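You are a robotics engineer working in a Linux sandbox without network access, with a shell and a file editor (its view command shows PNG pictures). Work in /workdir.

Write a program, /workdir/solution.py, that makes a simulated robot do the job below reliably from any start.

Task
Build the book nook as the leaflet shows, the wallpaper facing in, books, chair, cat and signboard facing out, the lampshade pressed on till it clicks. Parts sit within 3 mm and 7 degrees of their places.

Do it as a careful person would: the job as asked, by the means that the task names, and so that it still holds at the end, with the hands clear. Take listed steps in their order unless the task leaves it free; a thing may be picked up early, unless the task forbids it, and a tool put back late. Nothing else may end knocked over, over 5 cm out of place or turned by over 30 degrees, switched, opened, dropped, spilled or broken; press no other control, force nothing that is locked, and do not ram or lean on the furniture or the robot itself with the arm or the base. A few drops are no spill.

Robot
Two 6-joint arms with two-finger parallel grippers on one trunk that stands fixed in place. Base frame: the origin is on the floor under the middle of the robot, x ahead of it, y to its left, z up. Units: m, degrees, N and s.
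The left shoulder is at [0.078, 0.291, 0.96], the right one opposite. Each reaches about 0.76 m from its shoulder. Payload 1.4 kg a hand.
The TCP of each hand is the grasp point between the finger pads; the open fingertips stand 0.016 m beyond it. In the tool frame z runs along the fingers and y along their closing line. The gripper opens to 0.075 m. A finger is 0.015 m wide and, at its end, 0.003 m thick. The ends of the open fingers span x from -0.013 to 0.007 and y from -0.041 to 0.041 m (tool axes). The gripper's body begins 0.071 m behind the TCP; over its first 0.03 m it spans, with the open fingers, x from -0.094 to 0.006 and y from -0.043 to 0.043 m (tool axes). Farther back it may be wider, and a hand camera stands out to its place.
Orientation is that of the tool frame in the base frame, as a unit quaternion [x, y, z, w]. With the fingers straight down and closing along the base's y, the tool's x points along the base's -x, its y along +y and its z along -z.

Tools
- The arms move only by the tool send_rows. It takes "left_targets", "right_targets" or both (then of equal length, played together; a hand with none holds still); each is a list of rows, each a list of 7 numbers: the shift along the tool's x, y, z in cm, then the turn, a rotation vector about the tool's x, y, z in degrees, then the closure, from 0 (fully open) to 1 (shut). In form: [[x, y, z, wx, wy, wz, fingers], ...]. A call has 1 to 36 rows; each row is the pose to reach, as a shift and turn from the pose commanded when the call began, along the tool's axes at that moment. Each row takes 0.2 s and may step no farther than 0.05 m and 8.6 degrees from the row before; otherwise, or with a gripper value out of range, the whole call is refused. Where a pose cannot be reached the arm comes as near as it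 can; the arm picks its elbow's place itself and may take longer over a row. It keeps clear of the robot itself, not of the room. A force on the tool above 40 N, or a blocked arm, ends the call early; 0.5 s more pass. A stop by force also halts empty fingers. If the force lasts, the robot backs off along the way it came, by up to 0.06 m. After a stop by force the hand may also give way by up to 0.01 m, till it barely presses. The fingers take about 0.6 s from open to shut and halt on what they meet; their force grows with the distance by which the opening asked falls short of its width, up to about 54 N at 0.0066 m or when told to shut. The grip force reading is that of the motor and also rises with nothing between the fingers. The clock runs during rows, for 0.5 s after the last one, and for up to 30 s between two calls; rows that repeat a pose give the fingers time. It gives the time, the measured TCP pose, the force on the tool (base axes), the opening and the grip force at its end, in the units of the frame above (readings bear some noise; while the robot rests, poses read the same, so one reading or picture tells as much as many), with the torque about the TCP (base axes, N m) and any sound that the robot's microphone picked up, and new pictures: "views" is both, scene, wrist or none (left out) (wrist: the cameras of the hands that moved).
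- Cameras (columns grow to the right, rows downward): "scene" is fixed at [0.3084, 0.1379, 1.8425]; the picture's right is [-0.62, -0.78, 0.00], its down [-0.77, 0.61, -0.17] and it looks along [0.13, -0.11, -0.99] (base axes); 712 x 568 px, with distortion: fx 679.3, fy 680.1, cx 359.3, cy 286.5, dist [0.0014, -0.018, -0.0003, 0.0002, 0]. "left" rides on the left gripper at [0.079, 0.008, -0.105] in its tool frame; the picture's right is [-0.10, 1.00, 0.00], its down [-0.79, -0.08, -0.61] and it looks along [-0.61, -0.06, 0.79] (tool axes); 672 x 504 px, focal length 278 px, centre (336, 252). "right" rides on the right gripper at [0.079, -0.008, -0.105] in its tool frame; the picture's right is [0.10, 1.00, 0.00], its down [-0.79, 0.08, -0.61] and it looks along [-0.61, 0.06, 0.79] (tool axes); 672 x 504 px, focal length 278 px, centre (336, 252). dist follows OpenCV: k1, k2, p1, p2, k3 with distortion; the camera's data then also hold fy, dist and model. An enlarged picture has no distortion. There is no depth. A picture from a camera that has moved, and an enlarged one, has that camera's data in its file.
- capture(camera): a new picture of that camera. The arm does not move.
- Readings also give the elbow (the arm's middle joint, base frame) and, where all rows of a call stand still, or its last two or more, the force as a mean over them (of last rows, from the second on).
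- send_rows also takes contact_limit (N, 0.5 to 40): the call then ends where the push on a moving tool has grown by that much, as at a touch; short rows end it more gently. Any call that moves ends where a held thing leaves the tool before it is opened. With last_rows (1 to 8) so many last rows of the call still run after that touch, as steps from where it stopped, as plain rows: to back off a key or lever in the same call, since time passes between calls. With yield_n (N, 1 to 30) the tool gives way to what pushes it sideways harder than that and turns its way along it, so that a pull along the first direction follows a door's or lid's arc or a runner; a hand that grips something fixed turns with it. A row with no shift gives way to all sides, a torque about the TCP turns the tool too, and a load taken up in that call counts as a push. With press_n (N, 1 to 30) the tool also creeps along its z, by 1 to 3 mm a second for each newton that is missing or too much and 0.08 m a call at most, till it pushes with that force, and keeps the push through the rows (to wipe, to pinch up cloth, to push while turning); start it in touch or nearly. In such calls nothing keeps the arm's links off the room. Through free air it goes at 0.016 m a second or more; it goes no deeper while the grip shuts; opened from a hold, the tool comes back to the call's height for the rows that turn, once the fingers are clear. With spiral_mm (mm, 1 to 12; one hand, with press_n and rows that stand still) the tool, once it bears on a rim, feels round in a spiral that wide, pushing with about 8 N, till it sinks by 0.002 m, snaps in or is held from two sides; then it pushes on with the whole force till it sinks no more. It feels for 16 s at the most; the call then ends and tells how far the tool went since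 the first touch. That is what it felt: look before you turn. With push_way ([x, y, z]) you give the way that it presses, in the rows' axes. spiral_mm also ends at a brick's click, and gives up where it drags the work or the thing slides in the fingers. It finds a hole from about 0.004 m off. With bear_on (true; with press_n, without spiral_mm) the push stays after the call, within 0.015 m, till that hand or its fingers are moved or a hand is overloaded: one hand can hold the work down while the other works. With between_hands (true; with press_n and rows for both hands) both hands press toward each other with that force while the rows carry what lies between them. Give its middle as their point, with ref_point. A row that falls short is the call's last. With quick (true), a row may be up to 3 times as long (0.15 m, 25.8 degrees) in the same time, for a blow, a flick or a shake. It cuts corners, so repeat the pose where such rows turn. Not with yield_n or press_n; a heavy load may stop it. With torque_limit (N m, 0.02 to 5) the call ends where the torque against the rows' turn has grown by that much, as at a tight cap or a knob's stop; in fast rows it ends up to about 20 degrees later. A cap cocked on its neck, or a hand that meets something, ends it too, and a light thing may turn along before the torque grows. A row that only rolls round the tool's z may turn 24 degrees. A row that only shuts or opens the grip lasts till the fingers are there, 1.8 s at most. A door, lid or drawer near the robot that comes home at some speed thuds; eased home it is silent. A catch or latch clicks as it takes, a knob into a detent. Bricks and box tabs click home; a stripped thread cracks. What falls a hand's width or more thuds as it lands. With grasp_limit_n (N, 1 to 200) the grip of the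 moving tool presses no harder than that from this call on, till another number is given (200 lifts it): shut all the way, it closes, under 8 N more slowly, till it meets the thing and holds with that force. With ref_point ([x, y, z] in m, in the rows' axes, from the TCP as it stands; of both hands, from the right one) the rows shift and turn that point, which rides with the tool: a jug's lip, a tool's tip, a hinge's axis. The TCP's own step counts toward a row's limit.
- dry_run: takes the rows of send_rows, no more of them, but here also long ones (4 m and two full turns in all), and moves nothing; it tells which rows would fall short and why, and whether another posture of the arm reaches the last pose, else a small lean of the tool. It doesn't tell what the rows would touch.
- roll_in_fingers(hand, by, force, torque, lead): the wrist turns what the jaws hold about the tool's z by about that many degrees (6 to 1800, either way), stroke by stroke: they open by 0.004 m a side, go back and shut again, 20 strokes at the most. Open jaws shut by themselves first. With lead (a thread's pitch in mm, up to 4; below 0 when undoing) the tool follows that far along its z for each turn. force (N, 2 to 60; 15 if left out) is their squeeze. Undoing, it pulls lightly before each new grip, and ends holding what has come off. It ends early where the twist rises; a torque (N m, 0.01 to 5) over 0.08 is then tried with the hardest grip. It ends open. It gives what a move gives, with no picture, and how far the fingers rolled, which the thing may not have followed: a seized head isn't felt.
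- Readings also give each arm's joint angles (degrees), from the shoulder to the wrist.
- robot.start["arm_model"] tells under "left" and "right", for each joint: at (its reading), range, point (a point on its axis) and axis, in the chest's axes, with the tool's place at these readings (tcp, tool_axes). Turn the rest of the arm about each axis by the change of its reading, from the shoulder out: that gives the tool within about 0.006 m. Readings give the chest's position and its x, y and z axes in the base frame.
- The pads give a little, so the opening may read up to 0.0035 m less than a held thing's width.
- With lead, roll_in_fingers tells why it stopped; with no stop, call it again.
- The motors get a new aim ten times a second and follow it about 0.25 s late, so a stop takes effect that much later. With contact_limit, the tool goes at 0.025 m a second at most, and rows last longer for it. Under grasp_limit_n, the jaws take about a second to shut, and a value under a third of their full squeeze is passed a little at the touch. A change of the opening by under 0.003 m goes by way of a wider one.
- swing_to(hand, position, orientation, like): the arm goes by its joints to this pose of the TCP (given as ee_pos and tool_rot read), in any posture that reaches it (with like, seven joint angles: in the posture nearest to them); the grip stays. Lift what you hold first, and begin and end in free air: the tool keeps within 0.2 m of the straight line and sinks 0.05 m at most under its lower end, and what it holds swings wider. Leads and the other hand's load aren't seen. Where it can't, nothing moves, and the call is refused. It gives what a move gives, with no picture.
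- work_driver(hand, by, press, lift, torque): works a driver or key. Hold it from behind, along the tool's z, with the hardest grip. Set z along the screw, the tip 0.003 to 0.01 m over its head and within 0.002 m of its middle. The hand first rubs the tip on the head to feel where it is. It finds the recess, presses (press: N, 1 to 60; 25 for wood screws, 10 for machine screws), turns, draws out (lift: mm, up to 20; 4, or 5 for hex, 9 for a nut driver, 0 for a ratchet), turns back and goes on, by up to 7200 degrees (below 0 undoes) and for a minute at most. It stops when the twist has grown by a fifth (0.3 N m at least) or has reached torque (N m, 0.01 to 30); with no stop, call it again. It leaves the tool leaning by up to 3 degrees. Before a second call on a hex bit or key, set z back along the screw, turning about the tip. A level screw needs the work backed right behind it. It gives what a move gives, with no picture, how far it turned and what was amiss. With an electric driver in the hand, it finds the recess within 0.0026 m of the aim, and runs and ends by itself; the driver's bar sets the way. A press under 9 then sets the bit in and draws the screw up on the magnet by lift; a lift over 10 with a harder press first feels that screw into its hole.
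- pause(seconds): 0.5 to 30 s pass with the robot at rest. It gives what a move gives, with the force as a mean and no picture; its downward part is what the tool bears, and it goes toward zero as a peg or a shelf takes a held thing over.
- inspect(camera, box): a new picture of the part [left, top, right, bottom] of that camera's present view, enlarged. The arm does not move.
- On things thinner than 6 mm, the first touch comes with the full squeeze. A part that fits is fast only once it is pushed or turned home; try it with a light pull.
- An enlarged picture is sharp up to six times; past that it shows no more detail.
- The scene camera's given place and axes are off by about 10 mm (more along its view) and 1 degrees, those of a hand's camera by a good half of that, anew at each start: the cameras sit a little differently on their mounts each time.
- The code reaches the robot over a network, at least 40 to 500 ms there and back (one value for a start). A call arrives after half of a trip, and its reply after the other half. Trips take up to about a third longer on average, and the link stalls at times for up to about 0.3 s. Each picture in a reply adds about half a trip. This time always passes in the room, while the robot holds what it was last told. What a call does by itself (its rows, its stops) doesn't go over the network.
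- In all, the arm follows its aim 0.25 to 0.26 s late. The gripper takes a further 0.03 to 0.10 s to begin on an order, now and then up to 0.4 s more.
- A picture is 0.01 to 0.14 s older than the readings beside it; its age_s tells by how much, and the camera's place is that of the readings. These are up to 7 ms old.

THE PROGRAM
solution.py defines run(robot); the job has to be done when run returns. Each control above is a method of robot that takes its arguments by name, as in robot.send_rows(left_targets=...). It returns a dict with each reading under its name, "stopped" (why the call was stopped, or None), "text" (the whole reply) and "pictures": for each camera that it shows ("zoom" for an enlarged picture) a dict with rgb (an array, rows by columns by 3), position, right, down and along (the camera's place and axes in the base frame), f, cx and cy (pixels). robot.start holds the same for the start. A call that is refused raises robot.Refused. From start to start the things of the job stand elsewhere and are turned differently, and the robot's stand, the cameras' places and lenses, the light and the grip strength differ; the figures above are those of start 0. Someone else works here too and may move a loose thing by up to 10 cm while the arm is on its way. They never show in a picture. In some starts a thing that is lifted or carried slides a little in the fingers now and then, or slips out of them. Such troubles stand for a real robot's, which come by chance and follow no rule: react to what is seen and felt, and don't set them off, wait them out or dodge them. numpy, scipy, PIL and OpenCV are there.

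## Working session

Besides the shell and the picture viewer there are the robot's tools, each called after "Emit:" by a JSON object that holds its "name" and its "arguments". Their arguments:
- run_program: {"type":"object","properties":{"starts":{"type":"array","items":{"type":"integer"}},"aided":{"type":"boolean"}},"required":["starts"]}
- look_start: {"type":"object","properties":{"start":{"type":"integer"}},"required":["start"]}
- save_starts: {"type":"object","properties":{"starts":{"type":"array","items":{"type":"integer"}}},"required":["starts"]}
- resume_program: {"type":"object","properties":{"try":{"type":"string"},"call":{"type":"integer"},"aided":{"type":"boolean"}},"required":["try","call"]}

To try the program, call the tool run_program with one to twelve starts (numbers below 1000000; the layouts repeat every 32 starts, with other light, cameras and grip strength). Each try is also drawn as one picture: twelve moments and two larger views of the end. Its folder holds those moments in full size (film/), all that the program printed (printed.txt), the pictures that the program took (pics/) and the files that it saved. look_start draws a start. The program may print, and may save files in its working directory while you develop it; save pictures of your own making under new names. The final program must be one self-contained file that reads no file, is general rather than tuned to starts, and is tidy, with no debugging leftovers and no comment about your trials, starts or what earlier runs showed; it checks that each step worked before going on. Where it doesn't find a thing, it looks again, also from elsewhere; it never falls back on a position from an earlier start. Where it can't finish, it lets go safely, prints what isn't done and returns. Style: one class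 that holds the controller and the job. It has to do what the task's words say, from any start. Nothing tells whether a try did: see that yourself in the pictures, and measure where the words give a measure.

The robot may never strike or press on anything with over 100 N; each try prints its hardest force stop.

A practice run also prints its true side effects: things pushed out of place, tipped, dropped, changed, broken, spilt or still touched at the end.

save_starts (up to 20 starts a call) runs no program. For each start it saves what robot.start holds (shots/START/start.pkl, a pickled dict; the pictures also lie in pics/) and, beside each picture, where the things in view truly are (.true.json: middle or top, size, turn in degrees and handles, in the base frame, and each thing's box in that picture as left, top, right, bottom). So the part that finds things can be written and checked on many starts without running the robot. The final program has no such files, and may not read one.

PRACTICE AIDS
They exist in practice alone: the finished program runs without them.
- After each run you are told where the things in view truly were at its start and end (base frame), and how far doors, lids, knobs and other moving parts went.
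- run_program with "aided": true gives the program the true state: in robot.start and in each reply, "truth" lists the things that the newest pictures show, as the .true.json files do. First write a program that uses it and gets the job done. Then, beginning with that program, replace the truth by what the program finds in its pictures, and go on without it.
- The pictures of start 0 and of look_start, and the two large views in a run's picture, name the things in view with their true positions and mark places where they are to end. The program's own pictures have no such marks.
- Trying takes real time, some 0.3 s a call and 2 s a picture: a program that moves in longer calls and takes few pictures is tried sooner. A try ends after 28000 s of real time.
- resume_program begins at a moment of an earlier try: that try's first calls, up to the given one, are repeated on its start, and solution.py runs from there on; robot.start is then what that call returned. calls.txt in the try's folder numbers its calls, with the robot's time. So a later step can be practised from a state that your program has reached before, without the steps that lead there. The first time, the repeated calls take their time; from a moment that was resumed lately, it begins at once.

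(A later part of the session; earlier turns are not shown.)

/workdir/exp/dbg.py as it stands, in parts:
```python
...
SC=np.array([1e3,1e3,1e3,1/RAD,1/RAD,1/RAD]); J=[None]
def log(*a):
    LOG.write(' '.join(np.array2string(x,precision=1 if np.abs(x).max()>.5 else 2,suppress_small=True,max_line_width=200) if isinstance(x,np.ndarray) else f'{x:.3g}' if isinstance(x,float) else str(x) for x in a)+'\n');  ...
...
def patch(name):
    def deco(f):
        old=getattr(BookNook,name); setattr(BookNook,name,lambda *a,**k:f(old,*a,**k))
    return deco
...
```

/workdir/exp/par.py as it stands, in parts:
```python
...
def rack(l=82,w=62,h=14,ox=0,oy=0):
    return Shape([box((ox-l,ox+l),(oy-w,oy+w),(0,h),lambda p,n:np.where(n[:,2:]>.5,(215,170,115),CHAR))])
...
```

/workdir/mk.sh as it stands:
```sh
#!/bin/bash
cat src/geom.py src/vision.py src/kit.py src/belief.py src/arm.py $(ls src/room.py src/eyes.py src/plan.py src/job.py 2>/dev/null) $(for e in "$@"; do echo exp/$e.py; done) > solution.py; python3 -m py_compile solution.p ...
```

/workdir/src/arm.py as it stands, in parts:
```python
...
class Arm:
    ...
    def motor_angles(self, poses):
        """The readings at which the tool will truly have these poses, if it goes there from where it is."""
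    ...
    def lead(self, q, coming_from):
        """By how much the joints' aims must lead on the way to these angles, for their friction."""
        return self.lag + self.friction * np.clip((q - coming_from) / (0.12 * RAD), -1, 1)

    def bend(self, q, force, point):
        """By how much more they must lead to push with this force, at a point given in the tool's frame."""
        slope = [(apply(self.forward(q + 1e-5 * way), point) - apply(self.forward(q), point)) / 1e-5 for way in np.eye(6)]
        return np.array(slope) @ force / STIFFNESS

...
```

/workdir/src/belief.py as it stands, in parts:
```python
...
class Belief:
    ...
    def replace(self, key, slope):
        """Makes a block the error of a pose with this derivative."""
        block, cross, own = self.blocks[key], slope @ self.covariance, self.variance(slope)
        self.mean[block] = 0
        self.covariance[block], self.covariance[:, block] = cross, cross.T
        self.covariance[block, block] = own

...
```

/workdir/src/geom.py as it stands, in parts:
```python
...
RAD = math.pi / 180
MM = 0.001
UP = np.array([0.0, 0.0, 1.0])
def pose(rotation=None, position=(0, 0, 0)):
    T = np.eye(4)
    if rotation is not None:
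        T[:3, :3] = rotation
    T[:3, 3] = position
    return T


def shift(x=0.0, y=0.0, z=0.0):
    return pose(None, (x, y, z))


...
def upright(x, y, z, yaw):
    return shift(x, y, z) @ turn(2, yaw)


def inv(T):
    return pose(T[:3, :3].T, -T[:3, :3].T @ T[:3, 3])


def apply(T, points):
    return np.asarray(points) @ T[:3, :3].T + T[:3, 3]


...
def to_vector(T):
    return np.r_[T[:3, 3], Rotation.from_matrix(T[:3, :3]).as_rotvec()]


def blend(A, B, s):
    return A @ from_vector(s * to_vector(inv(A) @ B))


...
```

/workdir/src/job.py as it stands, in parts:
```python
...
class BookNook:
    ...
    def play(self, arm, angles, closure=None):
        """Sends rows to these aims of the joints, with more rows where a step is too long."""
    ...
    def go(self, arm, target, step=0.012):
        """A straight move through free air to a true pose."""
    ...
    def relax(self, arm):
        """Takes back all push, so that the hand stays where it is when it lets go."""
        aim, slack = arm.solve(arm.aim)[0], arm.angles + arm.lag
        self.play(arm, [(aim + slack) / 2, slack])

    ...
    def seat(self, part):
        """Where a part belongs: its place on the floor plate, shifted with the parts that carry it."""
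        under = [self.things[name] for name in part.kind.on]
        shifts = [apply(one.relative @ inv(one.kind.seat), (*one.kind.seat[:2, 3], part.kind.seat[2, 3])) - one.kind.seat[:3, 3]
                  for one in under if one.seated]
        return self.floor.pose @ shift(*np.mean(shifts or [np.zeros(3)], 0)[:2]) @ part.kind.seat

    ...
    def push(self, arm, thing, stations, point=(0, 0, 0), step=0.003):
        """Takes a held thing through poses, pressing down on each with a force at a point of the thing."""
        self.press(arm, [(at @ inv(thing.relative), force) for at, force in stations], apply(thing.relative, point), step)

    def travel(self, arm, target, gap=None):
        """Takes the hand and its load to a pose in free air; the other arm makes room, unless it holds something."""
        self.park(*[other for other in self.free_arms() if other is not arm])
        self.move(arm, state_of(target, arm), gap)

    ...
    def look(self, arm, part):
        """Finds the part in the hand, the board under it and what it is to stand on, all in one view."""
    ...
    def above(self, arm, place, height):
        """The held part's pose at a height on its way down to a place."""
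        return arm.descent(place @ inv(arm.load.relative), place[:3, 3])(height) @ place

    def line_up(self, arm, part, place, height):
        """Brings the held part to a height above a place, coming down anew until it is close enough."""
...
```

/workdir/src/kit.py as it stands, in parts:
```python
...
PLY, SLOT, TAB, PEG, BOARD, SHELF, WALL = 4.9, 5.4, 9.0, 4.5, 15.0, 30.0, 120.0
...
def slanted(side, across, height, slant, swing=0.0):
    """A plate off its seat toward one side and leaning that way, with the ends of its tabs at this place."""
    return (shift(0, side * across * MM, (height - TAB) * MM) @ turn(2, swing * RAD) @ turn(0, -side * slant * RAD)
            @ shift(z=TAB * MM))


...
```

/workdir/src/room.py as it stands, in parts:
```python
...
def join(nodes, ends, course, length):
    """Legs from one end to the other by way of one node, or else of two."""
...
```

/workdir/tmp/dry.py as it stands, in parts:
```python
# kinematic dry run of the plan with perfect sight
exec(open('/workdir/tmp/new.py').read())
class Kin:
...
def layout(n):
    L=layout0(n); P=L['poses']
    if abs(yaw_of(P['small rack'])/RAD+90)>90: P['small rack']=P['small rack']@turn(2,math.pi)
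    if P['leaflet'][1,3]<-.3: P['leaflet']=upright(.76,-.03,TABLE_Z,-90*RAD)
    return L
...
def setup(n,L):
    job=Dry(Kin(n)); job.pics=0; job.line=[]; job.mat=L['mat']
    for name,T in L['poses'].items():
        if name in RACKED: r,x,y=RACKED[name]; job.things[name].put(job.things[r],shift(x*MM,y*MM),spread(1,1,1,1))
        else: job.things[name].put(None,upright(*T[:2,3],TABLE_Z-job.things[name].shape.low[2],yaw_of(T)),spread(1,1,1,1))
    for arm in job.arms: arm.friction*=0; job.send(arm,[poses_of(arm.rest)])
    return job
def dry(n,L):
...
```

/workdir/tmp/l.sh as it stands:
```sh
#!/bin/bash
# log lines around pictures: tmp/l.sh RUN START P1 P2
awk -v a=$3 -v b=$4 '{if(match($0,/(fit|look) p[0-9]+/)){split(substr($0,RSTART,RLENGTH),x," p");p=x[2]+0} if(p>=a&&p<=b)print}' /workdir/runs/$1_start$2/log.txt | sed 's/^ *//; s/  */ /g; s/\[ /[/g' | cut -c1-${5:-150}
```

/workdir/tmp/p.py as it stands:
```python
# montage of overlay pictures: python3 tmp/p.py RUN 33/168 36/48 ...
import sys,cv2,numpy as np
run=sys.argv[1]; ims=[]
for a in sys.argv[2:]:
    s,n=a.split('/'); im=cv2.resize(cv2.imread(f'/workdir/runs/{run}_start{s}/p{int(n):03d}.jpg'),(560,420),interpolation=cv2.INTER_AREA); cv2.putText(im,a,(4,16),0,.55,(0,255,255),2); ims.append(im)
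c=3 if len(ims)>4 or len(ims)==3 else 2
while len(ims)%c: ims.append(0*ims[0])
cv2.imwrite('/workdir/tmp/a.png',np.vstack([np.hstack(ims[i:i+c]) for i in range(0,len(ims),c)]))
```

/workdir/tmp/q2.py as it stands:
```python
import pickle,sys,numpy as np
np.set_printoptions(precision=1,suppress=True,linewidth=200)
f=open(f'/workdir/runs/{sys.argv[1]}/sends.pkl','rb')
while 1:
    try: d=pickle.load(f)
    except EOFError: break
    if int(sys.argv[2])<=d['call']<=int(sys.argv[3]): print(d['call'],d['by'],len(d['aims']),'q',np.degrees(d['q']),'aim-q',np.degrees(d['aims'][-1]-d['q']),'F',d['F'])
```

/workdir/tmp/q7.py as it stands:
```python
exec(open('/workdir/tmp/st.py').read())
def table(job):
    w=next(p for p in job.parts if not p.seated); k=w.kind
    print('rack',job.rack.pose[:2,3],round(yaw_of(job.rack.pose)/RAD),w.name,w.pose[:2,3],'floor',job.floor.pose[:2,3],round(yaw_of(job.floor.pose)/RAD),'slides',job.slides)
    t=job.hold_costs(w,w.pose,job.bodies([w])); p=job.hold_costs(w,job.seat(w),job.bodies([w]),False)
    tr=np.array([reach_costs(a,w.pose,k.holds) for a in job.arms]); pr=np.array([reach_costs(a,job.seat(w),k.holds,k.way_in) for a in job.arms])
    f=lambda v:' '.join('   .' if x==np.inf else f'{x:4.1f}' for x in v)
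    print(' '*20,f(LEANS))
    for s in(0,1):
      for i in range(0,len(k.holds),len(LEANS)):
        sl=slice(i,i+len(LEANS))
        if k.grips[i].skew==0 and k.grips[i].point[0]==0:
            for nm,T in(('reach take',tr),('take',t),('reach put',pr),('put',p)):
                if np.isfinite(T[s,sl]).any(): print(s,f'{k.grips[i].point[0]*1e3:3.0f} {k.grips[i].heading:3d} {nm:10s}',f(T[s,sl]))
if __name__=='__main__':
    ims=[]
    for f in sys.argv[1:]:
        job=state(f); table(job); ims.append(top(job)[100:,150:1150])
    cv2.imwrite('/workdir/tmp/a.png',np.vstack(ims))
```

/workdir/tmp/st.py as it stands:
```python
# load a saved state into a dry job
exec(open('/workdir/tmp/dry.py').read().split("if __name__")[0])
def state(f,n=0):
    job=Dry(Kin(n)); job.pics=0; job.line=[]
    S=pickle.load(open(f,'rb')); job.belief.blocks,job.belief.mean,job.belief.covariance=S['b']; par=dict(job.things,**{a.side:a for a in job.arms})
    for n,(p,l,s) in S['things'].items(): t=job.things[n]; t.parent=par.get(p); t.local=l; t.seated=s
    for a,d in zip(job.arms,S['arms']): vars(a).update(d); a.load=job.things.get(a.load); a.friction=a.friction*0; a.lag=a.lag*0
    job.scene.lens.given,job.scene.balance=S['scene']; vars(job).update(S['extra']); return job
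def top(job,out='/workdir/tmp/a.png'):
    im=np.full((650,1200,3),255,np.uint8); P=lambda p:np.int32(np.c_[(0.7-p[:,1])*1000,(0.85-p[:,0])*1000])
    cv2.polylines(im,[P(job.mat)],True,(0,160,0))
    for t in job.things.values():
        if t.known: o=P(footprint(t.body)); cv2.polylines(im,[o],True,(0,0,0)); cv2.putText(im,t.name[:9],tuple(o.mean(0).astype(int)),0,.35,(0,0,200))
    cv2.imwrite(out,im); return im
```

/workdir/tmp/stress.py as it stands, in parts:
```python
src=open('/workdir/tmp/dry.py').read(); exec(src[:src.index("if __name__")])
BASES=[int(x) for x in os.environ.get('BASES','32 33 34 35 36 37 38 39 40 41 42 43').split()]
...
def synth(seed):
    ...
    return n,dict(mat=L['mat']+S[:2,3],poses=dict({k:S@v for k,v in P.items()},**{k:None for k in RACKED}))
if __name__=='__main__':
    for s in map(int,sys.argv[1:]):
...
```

```bash
cd /workdir; cat tmp/sum.py | head -30; python3 tmp/sum.py 027 32 36 39 42 34 2>&1 | cut -c1-600; grep "look p.* cat\|WATCH.*cat\|mount cat\|take.* cat" runs/027_start42/log.txt | sed 's/^ *//; s/  */ /g; s/\[ /[/g' | head -30
```

```text
# compact summary of runs: python3 tmp/sum.py 018 [starts]
import sys,glob,re
for d in sorted(glob.glob(f'/workdir/runs/{sys.argv[1]}_start*')):
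    n=d.split('start')[1]
    if sys.argv[2:] and n not in sys.argv[2:]: continue
    out=[]; L=open(d+'/log.txt').read().split('\n'); looks=0
    for i,l in enumerate(L):
        s=l.strip()
        if s.startswith('> mount'): looks=0
        if s.startswith('look'): looks+=1
        m=re.search(r' c(\d+)',s); c=m.group(1) if m else ''
        if s.startswith('APPROVE'):
            nm=re.match(r'APPROVE p\d+ (.*?) (True|False)',s); out.append(f'{nm.group(1)[:7]}:{looks}'+('' if nm.group(2)=='True' else ' NOT'+s[nm.end():]))
        elif s.startswith('!!'): out.append('!'+re.sub(r' t\d+','',s[11:]).replace('the ','').replace('; commanded pose is now measured one',''))
        elif s.startswith('WATCH'): out.append('watch')
        elif s.startswith('> right'): out.append('RIGHT')
        elif s.startswith('> slide'): out.append('slide '+s.split()[2]+'@'+c)
        elif s.startswith('> take'): last=s.split()[3]
        elif s.startswith('> set_down'): out.append('stow '+last)
        elif s.startswith('call') and 'heard' in s and 'snap' not in s: out.append('HEARD'+s[4:60])
        elif s.startswith('Traceback'):
            e=[x.strip() for x in L[i:] if x.strip()]; k=next((j for j,x in enumerate(e) if x.startswith('END')),len(e))
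            if 'Trouble' not in e[k-1]: out.append('EXC '+' / '.join([x.split(', ')[-1] for x in e[:k] if x.startswith('File')][-3:])+' '+e[k-1][:70])
        elif s.startswith('END'): out.append(s[:30])
    print(n,' | '.join(out))
32 slide wall@69 | stow front | stow back | slide floor@118 | !red shelf is not where it was c142 p62 | red she:4 | green s:4 | blue sh:3 | pot pla:3 | lamp st:3 | lampsha:5 | armchai:3 | footsto:5 | watch | table l:3 | watch | table d:7 | watch | watch | teapot:21 | railing:3 | watch | watch | !cat does not go into its seat c536 p204 | cat:4 | window :3 | picture:3 | slide wall@587 | clock w:4 | back be:5 | watch | watch | !front beam does not go into its seat c768 p280 | watch | front b:12 | signboa:5 | END t2267 c848 p304 cpu396 []
34 slide wall@62 | slide wall@93 | slide wall@105 | stow front | stow back | slide floor@145 | red she:3 | green s:3 | blue sh:3 | pot pla:3 | lamp st:4 | lampsha:6 | stow armchair | armchai:4 | watch | footsto:3 | watch | table l:3 | table d:4 | stow teapot | teapot:4 | railing:3 | cat:3 | window :5 | slide wall@494 | !picture wall is out of reach c521 p204 | !picture wall is out of reach c524 p205 | !picture wall is out of reach c525 p206 | !picture wall is out of reach c526 p207 | !picture wall is out of reach c527 p208 | !picture wall is out of reach c528 p209 | !picture wall is out of rea
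36 stow back | slide floor@89 | watch | red she:3 | green s:3 | blue sh:3 | pot pla:3 | lamp st:3 | lampsha:3 | armchai:4 | watch | footsto:4 | watch | table l:4 | watch | table d:3 | watch | teapot:6 | railing:3 | watch | cat:7 | window :5 | picture:3 | clock w:4 | back be:4 | front b:5 | signboa:3 | END t1207 c532 p213 cpu255 []
39 stow front | stow back | slide floor@90 | watch | red she:3 | green s:3 | blue sh:3 | watch | watch | pot pla:11 | lamp st:4 | lampsha:5 | stow armchair | armchai:3 | footsto:3 | watch | watch | table l:12 | watch | table d:5 | watch | teapot:5 | railing:5 | cat:5 | window :5 | picture:3 | clock w:5 | watch | back be:8 | front b:3 | signboa:5 | END t1270 c612 p239 cpu304 []
42 slide wall@67 | stow front | stow back | slide floor@123 | red she:5 | green s:4 | blue sh:4 | pot pla:3 | lamp st:4 | lampsha:5 | stow armchair | armchai:4 | watch | watch | watch | footsto:17 | table l:4 | table d:5 | watch | teapot:12 | railing:3 | watch | watch | !cat does not go into its seat c559 p213 | watch | watch | !cat does not go into its seat c634 p236 | watch | watch | !cat does not go into its seat c708 p260 | watch | watch | !cat does not go into its seat c777 p282 | watch | watch | !cat does not go into its seat c856 p306 | watch | watch | !cat does not go into its seat c93
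> take left cat lean 15 head 0 skew 0 [441.9 145.6 754.5 -79.7] t939 c486 cpu203
> mount cat gap 4.3 in hand [-4.3 -0.4 -34.3 -0.2 14. 0.2] t950 c494 cpu204
look p193 cat before [-0.4 -3.3 24.6 -0.3 -1. 0.1] after [0.5 -2.9 24.9 -0.3 -1.1 0.1] 
look p194 cat before [-0.1 0.6 14.5 6.8 0. -0.1] after [0.7 0.5 14.2 6.7 0.1 -0.1] 
look p195 cat before [0.7 2.1 8.2 0.5 -0.2 0.2] after [1.3 2.7 8.6 0.6 -0.1 0.3] UNSEEN
look p196 cat before [-0.6 0.9 15. 7.2 -0.3 0.3] after [-1.1 1. 14.5 7.1 -0.3 0.2] 
look p197 cat before [1.2 3.8 8.4 0.7 -0.1 0.1] after [1.3 4.5 8.6 0.6 -0.2 0.3] 
WATCH p198 cat before [1.5 3.5 23.9 0.5 -0.2 0.1] after [1.3 4.9 24.8 0.9 0.6 0.1]
look p199 cat before [-2.4 1.3 15.2 7.2 0.1 0.2] after [-1.6 1.2 14.5 7. -0.5 0.3] 
look p200 cat before [1.4 2.7 8.2 0.3 -0.1 0.1] after [1.3 3.5 8.6 0.4 -0.2 0.3] 
look p201 cat before [-0.9 0.1 13.3 7. -0.1 0.2] after [-0.5 0.5 13.1 6.9 -0.2 0.2] 
look p202 cat before [-0.4 2. 8.6 0.2 -0.4 0. ] after [-0.2 3. 8.6 0.2 -0.3 0.2] 
look p203 cat before [0.7 0.2 14. 7. -0. 0. ] after [0.5 0.7 13.5 6.8 0. 0.1] 
look p204 cat before [1.8 0.2 8.6 -0.3 -0.2 0.2] after [2. 1.5 8.7 -0.2 -0.2 0.4] 
WATCH p205 cat before [2.7 0.6 23.8 -0.2 -0.2 0.1] after [0.4 1.7 23.8 -0.1 0.3 0.4]
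look p206 cat before [1.1 0.9 14.8 7.1 -0.3 0.1] after [3.1 0.7 15. 6.9 -0.7 0.2] 
look p207 cat before [0.9 1. 13.9 7. -0.3 0. ] after [1.7 1.6 14.1 7. -0.5 0.1] 
look p208 cat before [0.3 0.8 14.7 7.3 -0.3 0.2] after [0.1 1.7 15. 7.4 -0.3 0.3] 
look p209 cat before [0.6 4.2 8.8 0.6 -0.2 0.1] after [0.6 5.3 8.9 0.7 -0.1 0.2] UNSEEN
look p210 cat before [-3. 2.1 15.3 6.9 -0.2 0.2] after [-3. 2.4 15. 6.8 -0.1 0.3] 
look p211 cat before [-3.6 1.6 8.5 0.2 -0.1 0.3] after [-2.8 2.5 8.8 0.3 -0.1 0.3] UNSEEN
look p212 cat before [2.6 0.5 13.3 7. -0.2 0.2] after [2.8 0.9 12.6 6.9 -0.2 0.2] 
look p213 cat before [2.7 1.9 8.8 0.3 0.2 -0. ] after [3.5 2.8 8.8 0.4 0.1 0.2] 
> mount cat gap 4.3 in hand [-4.1 -0.3 -34.1 -0. 13.5 0.4] t1117 c563 cpu228
look p215 cat before [-1.1 -1.2 24.9 0.4 -1. 0.5] after [-0.8 -0.3 25. 0.3 -1. 0.6] 
look p216 cat before [0. -0.3 13.4 6.6 -0.1 0.1] after [0.9 -0.6 12.3 6.5 -0.1 0. ] 
look p217 cat before [0.3 1.1 8.6 0.3 -0.3 0. ] after [0.6 2.2 8.7 0.3 -0.3 0.2] UNSEEN
look p218 cat before [0.3 -1.5 13.8 6.7 -0.6 0.1] after [0.3 -0.9 13.2 6.5 -0.6 0.2] 
look p219 cat before [0.7 2.5 8.3 0.4 -0.3 0.1] after [0.6 3.8 8.7 0.5 -0.2 0.3] UNSEEN
WATCH p220 cat before [1.2 3.8 23.4 0.4 -0.3 0.2] after [-0.5 5.3 23.7 0.7 0.4 0.2]
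```

```bash
cd /workdir; python3 tmp/p.py 027 42/194 42/195 42/198 42/200 42/205 42/211; grep "look p.* cat\|WATCH.*cat" runs/027_start42/log.txt | sed 's/^ *//; s/  */ /g; s/\[ /[/g; s/before.*after//' | tail -16; tmp/l.sh 027 42 194 198
```

```text
look p335 cat  [1.2 0.6 14. 7.3 -0.4 -0.1] 
look p336 cat  [0.6 2.6 8.8 0.5 -0. 0.3] 
look p337 cat  [0.5 0.5 13.9 7. -0.3 0.4] 
look p338 cat  [1.1 2.3 8.8 0.1 -0. 0.4] 
WATCH p339 cat  [-0.5 2.6 25.8 0.2 0.6 0.3]
look p340 cat  [2.6 -0.4 15.2 6.8 -0.5 0.1] 
look p341 cat  [0.8 1.9 13.8 7.1 -0.5 0.1] 
look p342 cat  [0.5 3.1 8.9 0.4 -0.1 0.3] 
look p343 cat  [-0.9 1.4 12.8 7.1 0. 0.2] 
look p344 cat  [0.3 2. 8.8 0. -0.2 0.2] UNSEEN
look p345 cat  [0.7 0.9 13.3 6.9 -0.4 0.1] 
look p346 cat  [3.5 4.2 8.9 0.3 -0.3 0.2] UNSEEN
WATCH p347 cat  [2.2 5.1 25.2 0.3 0.5 0.2]
look p348 cat  [1.9 0.5 12.9 6.9 -0.4 0.1] 
look p349 cat  [0.6 2. 14.2 8.3 -0.6 2.4] 
look p350 cat  [-0.1 1. 0. -0.3 -0. 0.8] UNSEEN
fit p194 l floor 0.81 n488 d [0.5 1.1 0.7 0.1 -0.2 0.1] sd [1. 1.3 1.2 0.2 0.1 0.2] 0.3s
fit p194 l cat 0.77 n41 d [0.05 -0.03 -0.04 0.01 -0.14 -0.04] sd [0.4 0.2 0.4 0.3 0.4 0.6] 0.1s
fit p194 l cat 0.76 n44 d [0.16 -0.05 -0. -0.02 -0.46 -0.07] sd [2.5 2.5 2.5 6. 6. 3.1] 0.1s
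look p194 cat before [-0.1 0.6 14.5 6.8 0. -0.1] after [0.7 0.5 14.2 6.7 0.1 -0.1] 
fit p195 l floor 0.78 n434 d [-1.8 0.9 -0.3 0. -0.1 0.3] sd [1.2 1.4 1.2 0.2 0.2 0.3] 0.3s
fit p195 l floor 0.79 n432 d [-1.8 0.9 -0.3 0. -0.1 0.3] sd [4.2 4.2 1.2 0.2 0.2 2. ] 0.3s
fit p195 l floor 0.79 n434 d [-1.8 0.9 -0.3 -0. -0.1 0.3] sd [20. 20. 1.2 0.2 0.2 6. ] 0.5s
fit p195 l cat 0.59 n41 d [0. 0.05 -0.02 -0.01 -0.06 -0.05] sd [0.3 0.2 0.4 0.3 0.4 0.6] 0.1s
fit p195 l cat 0.54 n46 d [-2. 0.4 0.4 0.5 2.8 0.1] sd [2.5 2.5 2.5 6. 6. 3.1] 0.2s
look p195 cat before [0.7 2.1 8.2 0.5 -0.2 0.2] after [1.3 2.7 8.6 0.6 -0.1 0.3] UNSEEN
fit p196 l floor 0.85 n473 d [1.4 0.5 0.7 0.1 -0.1 -0.1] sd [1. 1.3 1.2 0.2 0.1 0.2] 0.2s
fit p196 l cat 0.78 n41 d [0.03 0.07 -0.02 0.06 -0.11 -0.06] sd [0.4 0.2 0.4 0.4 0.4 0.6] 0.1s
fit p196 l cat 0.83 n46 d [-0.1 1.2 0.2 1.2 -0.3 4. ] sd [2.5 2.5 2.5 6. 6. 3.1] 0.1s
look p196 cat before [-0.6 0.9 15. 7.2 -0.3 0.3] after [-1.1 1. 14.5 7.1 -0.3 0.2] 
fit p197 l floor 0.83 n429 d [-0.39 0.36 -0.27 0.01 -0.08 0.05] sd [1.2 1.4 1.2 0.2 0.2 0.3] 0.2s
fit p197 l cat 0.63 n45 d [0.09 0.02 -0.04 -0.02 -0.11 -0.01] sd [0.3 0.2 0.4 0.4 0.4 0.6] 0.1s
fit p197 l cat 0.59 n47 d [-2.1 0.9 0.4 1.2 2.9 2.2] sd [2.5 2.5 2.5 6. 6. 3.1] 0.1s
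look p197 cat before [1.2 3.8 8.4 0.7 -0.1 0.1] after [1.3 4.5 8.6 0.6 -0.2 0.3] 
fit p198 r floor 0.69 n620 d [-0.3 -0.9 0.7 -0. 0.1 0.1] sd [1.5 1.3 1.5 0.1 0.2 0.2] 0.3s
fit p198 r floor 0.70 n613 d [-0.2 -0.9 0.7 0. 0.1 0.1] sd [4.3 4.2 1.5 0.1 0.2 2. ] 0.5s
fit p198 r cat 0.64 n94 d [-0.4 1.5 0.8 0.4 0.9 -0. ] sd [1.9 1.1 1.8 0.5 2. 0.6] 0.1s
fit p198 r cat 0.64 n93 d [-0.6 1.6 0.8 0.7 1.1 0. ] sd [8. 1.3 6.3 1.1 12.2 1.2] 0.2s
WATCH p198 cat before [1.5 3.5 23.9 0.5 -0.2 0.1] after [1.3 4.9 24.8 0.9 0.6 0.1]
```

View /workdir/tmp/a.png

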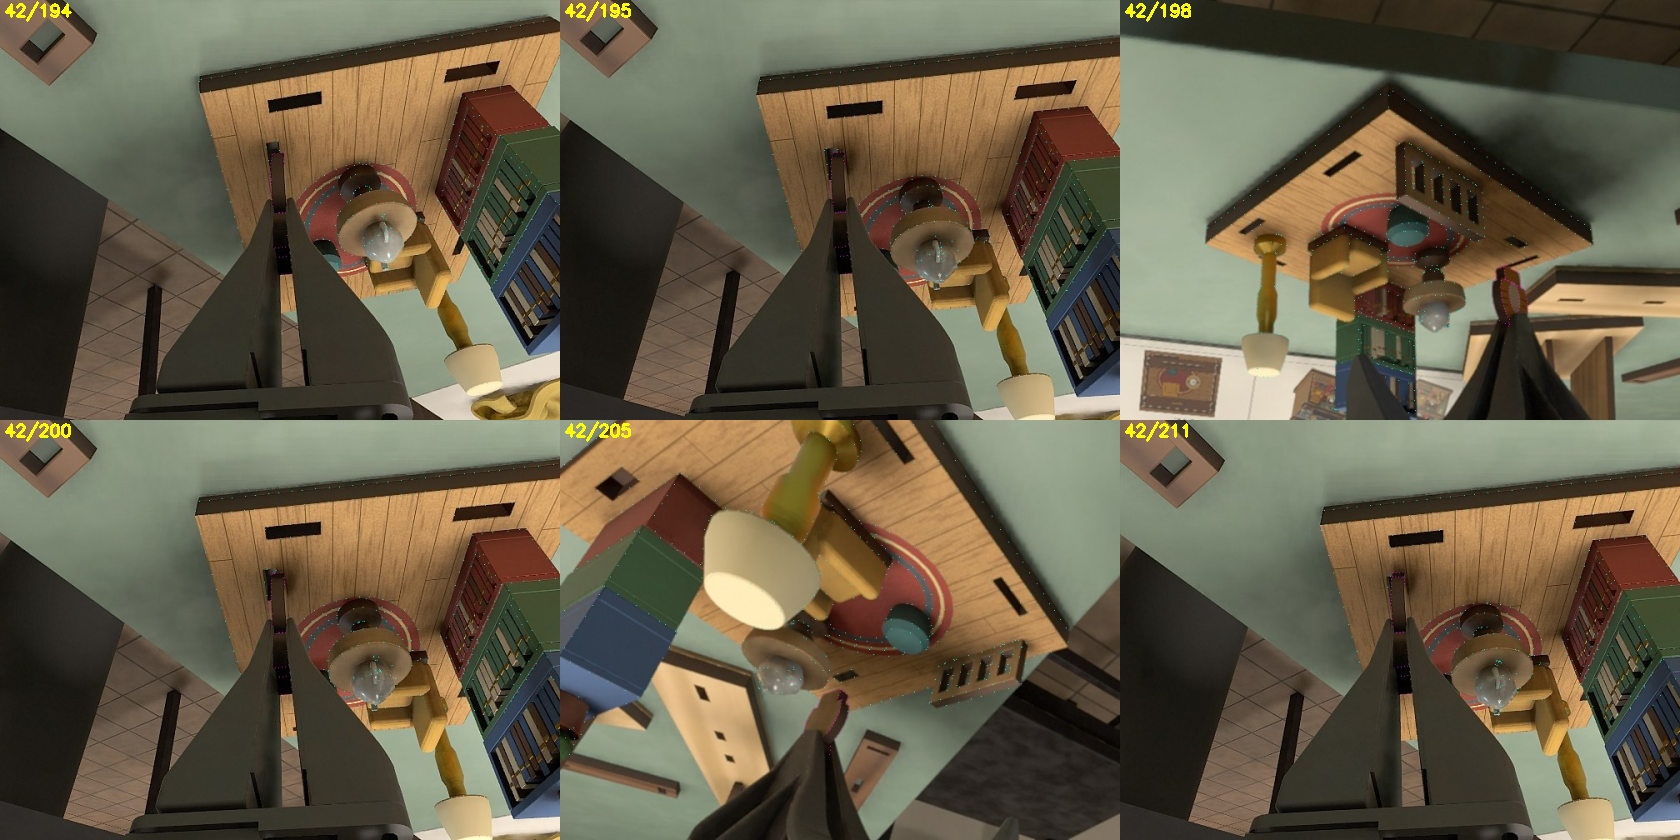

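```bash
cd /workdir; cat > tmp/crop.py <<'E'
# crops around a thing in overlay pictures: python3 tmp/crop.py RUN START NAME HALF P...
exec(open('/workdir/tmp/new.py').read())
run,st,half=sys.argv[1],sys.argv[2],int(sys.argv[5]); cx,cy=int(sys.argv[3]),int(sys.argv[4]); ims=[]
for n in sys.argv[6:]:
    im=cv2.imread(f'/workdir/runs/{run}_start{st}/p{int(n):03d}.jpg')[cy-half:cy+half,cx-half:cx+half]
    im=cv2.resize((255*(im/255)**.6).astype(np.uint8),(380,380),interpolation=cv2.INTER_CUBIC); cv2.putText(im,n,(4,16),0,.55,(0,255,255),2); ims.append(im)
while len(ims)%4: ims.append(0*ims[0])
cv2.imwrite('/workdir/tmp/a.png',np.vstack([np.hstack(ims[i:i+4]) for i in range(0,len(ims),4)]))
E
python3 tmp/crop.py 027 42 333 200 50 194 195 196 197 200 202 349 350; python3 tmp/q2.py 027_start42 495 503; sort -V tmp/stress.txt | sed 's/sim.*cpu//' | cut -c1-200
```

```text
495 follow 12 q [-36.5  34.   97.8  44.1  16.   80.1] aim-q [-0.3  0.5  0.4 -0.3  0.2  0.2] F [1.3, 0.3, 1.1]
497 go 5 q [-37.7  29.9 107.8  31.1  13.5  79.2] aim-q [-0.2 -1.1  0.6 -0.6 -0.2 -0.3] F [3.9, -2.1, -1.6]
499 press 30 q [-36.8  36.2  98.5  40.2  14.8  79.4] aim-q [ 0.1  2.7  1.3 -0.7 -0.2 -0.2] F [2.4, -2.9, 11.4]
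500 relax 2 q [-36.7  36.1  98.4  40.4  14.9  79.3] aim-q [-0.1 -0.  -0.1 -0.1 -0.1  0. ] F [-3.1, 1.7, 2.5]
502 go 5 q [-36.7  34.5  96.6  43.9  14.9  79.3] aim-q [-0.2 -1.  -0.4  0.1 -0.1 -0.2] F [1.4, -1.0, -2.3]
503 go 5 q [-37.3  29.5 108.4  30.4  13.7  78.9] aim-q [-0.4 -0.7  0.1 -0.1 -0.4 -0.1] F [3.5, -1.5, -0.5]
S0 32 ok  11s -87 -99 -83 stows 4 slides 3 red shel r l50 c5.3+0.3+0.9 | clock wa l l-8 c12.9 sk26
S1 33 FAIL the clock wall is out of reach  15s 179 -93 -83 stows 4 slides 3 clock wa l l38 c10.1 sk13
S2 34 FAIL the window wall is out of reach  12s 175 -72 -96 stows 6 slides 2 
S3 35 ok  10s 5 -78 -95 stows 2 slides 1 
```

View /workdir/tmp/a.png

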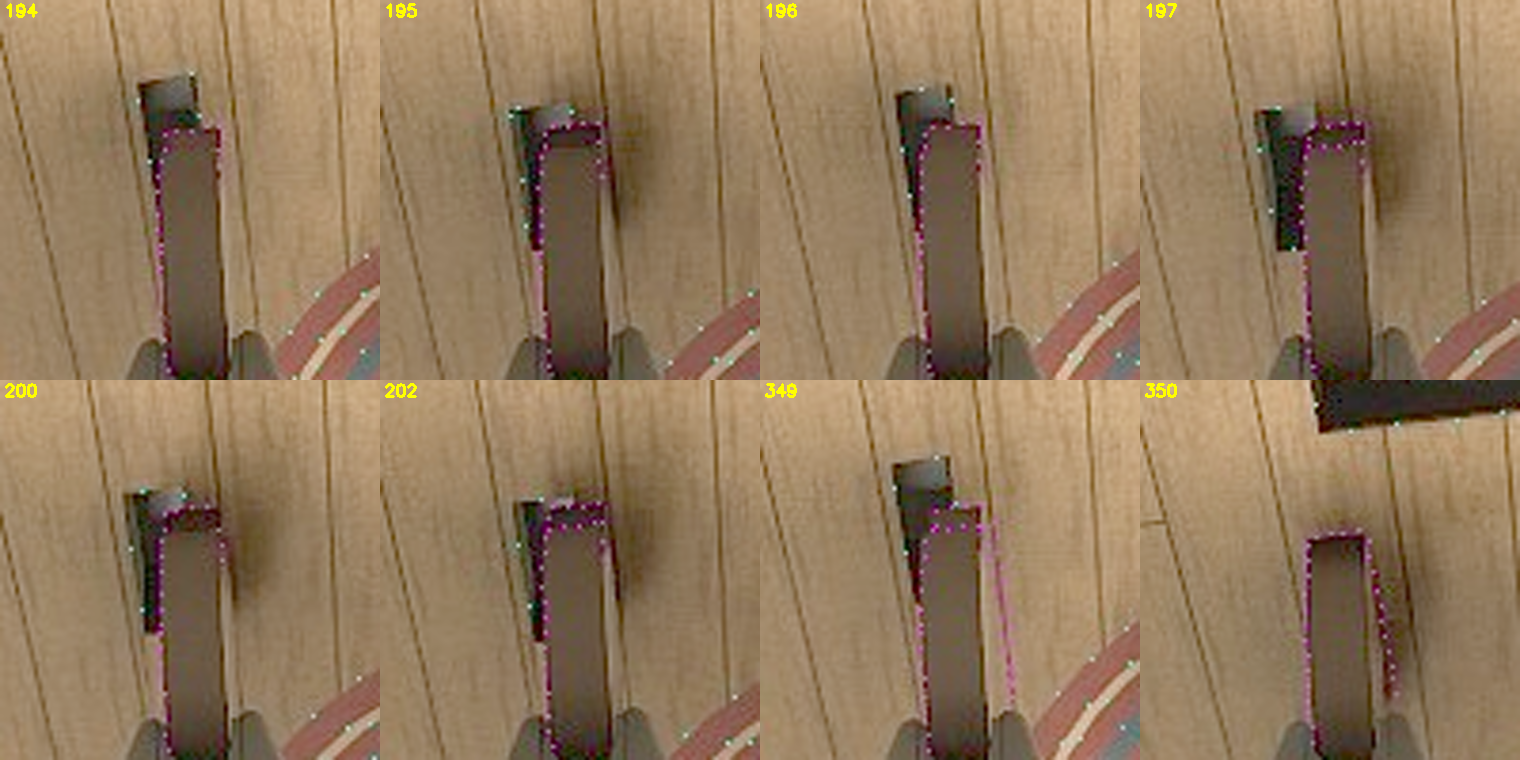

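```bash
cd /workdir; cat exp/e13.py; sort -V tmp/stress.txt | sed 's/sim.*cpu//' | cut -c1-200 | tail -n +5; cat src/belief.py | sed -n '60,133p'
```

```text
MOST_TROUBLES=2
@patch('get_to_know')
def _(old,self):
    old(self); self.parts=self.parts[11:]; self.unsure=set()
S4 36 ok  11s -87 -65 -93 stows 2 slides 1 
S5 37 ok  11s 83 -75 -94 stows 3 slides 1 
S6 38 ok  13s -95 -76 -95 stows 6 slides 3 
S7 39 ok  10s -170 -96 -93 stows 3 slides 1 
S8 40 ok  11s 97 -92 -94 stows 5 slides 3 red shel l l-22 c5.6 sk-13
S9 41 ok  13s -75 -77 -85 stows 4 slides 1 
S10 42 ok  10s 93 -82 -84 stows 2 slides 3 
S11 43 FAIL the red shelf is out of reach  5s -93 -84 -87 stows 2 slides 1 
        block, cross, own = self.blocks[key], slope @ self.covariance, self.variance(slope)
        self.mean[block] = 0
        self.covariance[block], self.covariance[:, block] = cross, cross.T
        self.covariance[block, block] = own

    def learn(self, slope, information, pull):
        """Takes in a measurement, given as its information matrix and that matrix times its value."""
        cross = self.covariance @ slope.T
        gain = cross @ np.linalg.inv(np.eye(len(slope)) + information @ slope @ cross)
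        self.mean += gain @ pull
        self.covariance -= gain @ information @ cross.T
        self.covariance = (self.covariance + self.covariance.T) / 2


class Thing:
    """A thing of the kit where it is believed to be: on the table, on another thing or in a hand."""

    def __init__(self, kind, belief):
        self.kind, self.name, self.shape, self.belief = kind, kind.name, kind.shape, belief
        self.parent, self.local, self.seated = None, None, False
        self.mishaps = np.zeros((2, len(kind.holds)))
        belief.reset(self.name, np.ones(6))

    @property
    def known(self):
        return self.local is not None and getattr(self.parent, "known", True)

    @property
    def keys(self):
        return [self.name] + (self.parent.keys if self.parent else [])

    @property
    def relative(self):
        return self.local @ from_vector(self.belief[self.name])

    @property
    def pose(self):
        return self.parent.pose @ self.relative if self.parent else self.relative

    @property
    def body(self):
        return Body(self.shape, self.pose, self.name)

    @property
    def leaning(self):
        """How far a wall's top stands behind its foot."""
        return -WALL * MM * self.relative[2, 1]

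    def put(self, parent, local, deviations):
        """Starts afresh from a pose in the parent's frame."""
        self.parent, self.local = parent, local
        self.belief.reset(self.name, deviations)

    def hand_over(self, parent):
        """Changes the parent, and keeps the pose and all that is known of it."""
        local, slope = self.belief.linear(lambda: inv(parent.pose) @ self.pose if parent else self.pose,
                                          self.keys + (parent.keys if parent else []))
        self.parent, self.local = parent, local
        self.belief.replace(self.name, slope)

    def loosen(self, deviations):
        self.belief.fade(self.name, np.ones(6), deviations)

    def in_grip(self, *deviations):
        """How millimetres along and degrees about the tool's axes, at the finger pads, move the held thing."""
        pad = inv(self.relative) @ shift(*PAD)
        axes = np.block([[pad[:3, :3], np.cross(pad[:3, 3], pad[:3, :3].T).T], [np.zeros((3, 3)), pad[:3, :3]]])
        return axes * deviations * np.repeat((MM, RAD), 3)

    def settle(self):
        """Takes the thing to stand on the table, under the place where it is."""
        at = self.pose
        self.put(None, upright(*at[:2, 3], TABLE_Z - self.shape.low[2], yaw_of(at)),
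                 spread(2, 0.3, 0.05, 2 if self.kind.symmetry else 0.05))
```

```bash
cd /workdir; cat > exp/e14.py <<'E'
MOST_TROUBLES=0
@patch('get_to_know')
def _(old,self):
    old(self); self.all=self.parts; self.unsure=set()
    self.home=self.berth=self.rack.pose; self.site=upright(.39,-.005,self.floor.pose[2,3],-118*RAD)
    self.parts=[self.things[n] for n in('cat','back beam','front beam')]
def tabpos(job,part):
    M=inv(job.seat(part))@part.pose; v=to_vector(M)*SC; return np.r_[apply(M,(0,0,-TAB*MM))*1e3+(0,0,TAB),v[3:]]
@patch('insert')
def _(old,self,arm,part,seat):
    side=part.kind.outward
    def at(across,height,slant,swing=0,x=0): return seat()@shift(x*MM)@slanted(side,across,height,slant,swing)
    def steps(name,stations,start=(-1.6,TAB,6,0,0)):
        self.line_up(arm,part,lambda:at(*start),5*MM); log('TRIAL',name,tabpos(self,part))
        self.push(arm,part,[(self.above(arm,at(*start),1.5*MM),0)],(0,0,-TAB*MM),1.2*MM)
        last=(self.above(arm,at(*start),1.5*MM),0)
        for w,f in stations:
            # continue from the last aim, not from the measured pose
            press_from(self,arm,part,last,(at(*w),f)); last=(at(*w),f)
            log('   ST',np.array(w,float),f,'->',tabpos(self,part),'F',seat()[:3,:3].T@np.array(LAST[0][arm.side+'_force']))
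        self.relax(arm); self.look(arm,part); log('   END',tabpos(self,part)); self.go(arm,shift(z=16*MM)@arm.pose)
    self.travel(arm,self.above(arm,seat(),part.kind.depth+17*MM)@inv(part.relative)); self.look(arm,part)
    steps('mu-y',[((-9,7,6),.5)]+[((a,6,6),1) for a in(-9,-11,-13,-15,-18,-21,-18,-15,-12,-9,-6,-3)],(-9,TAB,6))
    steps('mu-x',[((-9,7,6),.5)]+[((-9,6,6,0,a),1) for a in(0,2,4,6,9,6,3,0,-3,-6,-9)],(-9,TAB,6))
    OLD=[((-1.6,7,6),.5),((3,6,6),1),((5,5,6,2),1),((6,5,6,-2),1),((4,3,3,2),1.5),((2,1,0,-1),2),((0,0,-.5),4)]
    steps('old',OLD); steps('old',OLD)
    FAR=[((-1.6,7.5,6),.5)]+[((a,7,6),.5) for a in(2,5,8,11,14)]+[((8,3,4),1),((3,1,1),2),((0,0,0),4)]
    steps('far',FAR); steps('far',FAR)
    ZIG=[((-1.6,7.5,6),.5)]+[((a,7,6,0,x),.5) for a,x in((2,4),(4,-4),(6,4),(7,-4),(7,0))]+[((5,3,4),1),((3,1,1),2),((0,0,0),4)]
    steps('zig',ZIG); steps('zig',ZIG)
    raise SystemError
def press_from(job,arm,part,a,b):
    point=apply(part.relative,(0,0,-TAB*MM)); (A,fa),(B,fb)=[(T@inv(part.relative),f) for T,f in(a,b)]
    n=math.ceil(max(math.dist(apply(A,point),apply(B,point))/.0012,.06*np.linalg.norm(to_vector(inv(A)@B)[3:])/.0012,1))
    poses=np.array([blend(A,B,k/n) for k in range(n+1)]); forces=np.linspace(fa,fb,n+1)
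    angles,deeper=(arm.motor_angles(shift(z=-d)@poses) for d in(0,1.5*MM)); rows=np.arange(n+1)
    ways=angles[np.maximum(rows,2).clip(0,n)]-angles[np.maximum(rows-2,0)]+(deeper-angles)*(forces>0)[:,None]
    job.play(arm,(angles+arm.lead(ways,0)+[arm.bend(q,-f*UP,point) for q,f in zip(angles,forces)])[1:])
E
sleep 200; sort -V tmp/stress.txt | sed 's/sim.*cpu//' | cut -c1-170 | tail -n +13
```

```text
S12 32 ok  11s -87 -99 -89 stows 4 slides 3 red shel l l50 c7.8 sk-26
S13 33 ok  10s 86 -88 -73 stows 3 slides 3 
S14 34 FAIL the clock wall is out of reach  14s -80 -70 -91 stows 4 slides 4 clock wa l l53 c6.4
S15 35 FAIL the cat is out of reach  9s 74 -64 -90 stows 3 slides 1 
S16 36 ok  11s -167 -63 -90 stows 2 slides 3 
S17 37 ok  11s 88 -86 -97 stows 3 slides 2 
S18 38 ok  12s 174 -76 -84 stows 5 slides 3 
S19 39 ok  11s 4 -74 -88 stows 3 slides 1 
S20 40 ok  12s 173 -96 -90 stows 6 slides 2 
S21 41 ok  10s -102 -89 -86 stows 2 slides 1 back bea l l15 c5.6+0.2+1.1
S22 42 ok  11s 92 -95 -76 stows 4 slides 3 lampshad r l38 c6.7+0.0+0.0
S23 43 ok  13s -87 -83 -92 stows 5 slides 3 
S24 32 FAIL the teapot is out of reach  9s -86 -91 -80 stows 4 slides 1 
S25 33 ok  10s -89 -78 -82 stows 2 slides 2 window w l l53 c4.7+0.4+0.0
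S26 34 FAIL the clock wall is out of reach  14s -175 -81 -87 stows 4 slides 4 clock wa l l53 c6.2
S27 35 ok  10s 175 -91 -85 stows 2 slides 1 
S28 36 ok  12s -179 -65 -89 stows 3 slides 3 
S29 37 ok  12s 174 -65 -93 stows 3 slides 3 
S30 38 ok  14s -98 -71 -88 stows 4 slides 3 clock wa l l30 c9.6 sk13
S31 39 ok  12s 3 -88 -91 stows 3 slides 1 
S32 40 ok  12s 177 -103 -89 stows 5 slides 1 
S33 41 ok  12s 175 -87 -84 stows 3 slides 1 green sh l l50 c4.9 sk-13
S34 42 ok  14s -84 -83 -74 stows 3 slides 3 
S35 43 ok  16s -90 -101 -92 stows 6 slides 3 red shel l l53 c6.4 sk-13 | green sh l l47 c4.9 sk-26
S36 32 FAIL the teapot is out of reach  8s -90 -98 -79 stows 2 slides 1 
S37 33 FAIL the window wall is out of reach  10s -166 -78 -84 stows 3 slides 1 
S38 34 ok  12s -85 -73 -90 stows 3 slides 3 
S39 35 ok  10s 84 -87 -89 stows 2 slides 1 
S40 36 ok  12s -178 -74 -91 stows 2 slides 1 
S41 37 ok  9s 2 -69 -93 stows 2 slides 1 
S42 38 ok  12s -94 -67 -87 stows 4 slides 3 
S43 39 ok  10s 32 -83 -96 stows 3 slides 1 
S44 40 ok  14s 90 -104 -93 stows 8 slides 1 
S45 41 ok  13s -163 -82 -89 stows 4 slides 1 green sh l l43 c5.9 sk-26 | armchair r l0 c0.4+0.2+5.4
S46 42 ok  12s -90 -94 -78 stows 3 slides 2 
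S47 43 ok  13s -89 -97 -84 stows 5 slides 3 armchair l l47 c5.1 sk-13
```

```bash
cd /workdir; ./mk.sh dbg e14; cat > tmp/q9.py <<'E'
src=open('/workdir/tmp/stress.py').read(); exec(src[:src.index("if __name__==")+0].replace("XX","")) if 0 else None
exec(src[:src.rindex("if __name__")])
q7=open('/workdir/tmp/q7.py').read(); exec(q7[q7.index('def table'):q7.index("if __name__")])
st=open('/workdir/tmp/st.py').read(); exec(st[st.index('def top'):])
for s in sys.argv[1:]:
    n,L=synth(int(s[1:])) if s[0]=='S' else (int(s),layout(int(s)))
    a=top(setup(n,L))[100:,200:1150]; job,r=dry(n,L); print(s,r,' | '.join(l for l in job.line if 'S' in l)); 
    if 'FAIL' in r: table(job)
    cv2.imwrite(f'/workdir/tmp/t{s}.png',np.hstack([a,top(job)[100:,200:1150]]))
E
(FAST=1 OMP_NUM_THREADS=1 python3 tmp/q9.py S11 S15 S24 S36 S37 S2 S1 S14 > tmp/q9.txt 2>&1 &)
```

```text
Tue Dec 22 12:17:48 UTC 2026
```

Emit:
{"name": "run_program", "arguments": {"starts": [42]}}

```text
start 42: the program crashed; ended at 93 s after 51 calls; force stops 0; side effects: none; picture: runs/028_start42/film.png
truly, at the start (base frame, m): model floor middle [0.51, 0.015, 0.75], turned -90.0 degrees; model bookshelf middle [0.549, -0.331, 0.757], turned 90.0 degrees; model bookshelf middle [0.493, -0.169, 0.757], turned 78.0 degrees; model bookshelf middle [0.381, -0.227, 0.757], turned -120.0 degrees; model armchair middle [0.555, -0.194, 0.761], turned 67.0 degrees; model pot plant middle [0.631, 0.076, 0.752], turned 73.0 degrees; model lamp stand middle [0.485, -0.238, 0.773], turned -55.0 degrees; model footstool middle [0.356, -0.338, 0.747], turned 73.0 degrees; model table leg middle [0.349, -0.143, 0.754], turned -92.0 degrees; model table disc middle [0.493, -0.326, 0.747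], turned -77.0 degrees; model teapot middle [0.44, -0.186, 0.748], turned -178.0 degrees; model window wall middle [0.605, 0.235, 0.809], turned -94.0 degrees; model picture wall middle [0.563, 0.238, 0.813], turned -94.0 degrees; model clock wall middle [0.521, 0.241, 0.813], turned -94.0 degrees; model signboard middle [0.418, 0.32, 0.762], turned -80.0 degrees; model railing middle [0.437, 0.216, 0.762], turned -80.0 degrees
truly, at the end (base frame, m): model floor middle [0.51, 0.015, 0.75], turned -90.0 degrees; model bookshelf middle [0.549, -0.331, 0.757], turned 90.0 degrees; model bookshelf middle [0.493, -0.169, 0.757], turned 78.0 degrees; model bookshelf middle [0.381, -0.227, 0.757], turned -120.0 degrees; model armchair middle [0.555, -0.194, 0.761], turned 67.0 degrees; model pot plant middle [0.631, 0.076, 0.752], turned 73.0 degrees; model lamp stand middle [0.485, -0.238, 0.773], turned -55.0 degrees; model footstool middle [0.356, -0.338, 0.747], turned 73.0 degrees; model table leg middle [0.349, -0.143, 0.754], turned -92.0 degrees; model table disc middle [0.493, -0.326, 0.747], turned -77.0 degrees; model teapot middle [0.44, -0.186, 0.748], turned -178.0 degrees; model window wall middle [0.605, 0.235, 0.809], turned -94.0 degrees; model picture wall middle [0.563, 0.238, 0.813], turned -94.0 degrees; model clock wall middle [0.521, 0.241, 0.813], turned -94.0 degrees; model signboard middle [0.418, 0.32, 0.762], turned -80.0 degrees; model railing middle [0.437, 0.216, 0.762], turned -80.0 degrees
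: Can't pickle <class '<run_path>.Thing'>: import of module '<run_path>' failed

Traceback (most recent call last):
  File "solution.py", line 2590, in run
    job=J[0]; save(job,'last.pkl'); log('END',f't{clock()} c{NCALL[0]} p{NPIC[0]} cpu{time.process_time():.0f}',[p.name for p in job.parts if not p.seated]); print('seated',sum(p.seated for p in job.parts))
              ~~~~^^^^^^^^^^^^^^^^
  File "solution.py", line 2556, in save
    pickle.dump(S,open(name,'wb'))
    ~~~~~~~~~~~^^^^^^^^^^^^^^^^^^^
_pickle.PicklingError: Can't pickle <class '<run_path>.Thing'>: import of module '<run_path>' failed
```

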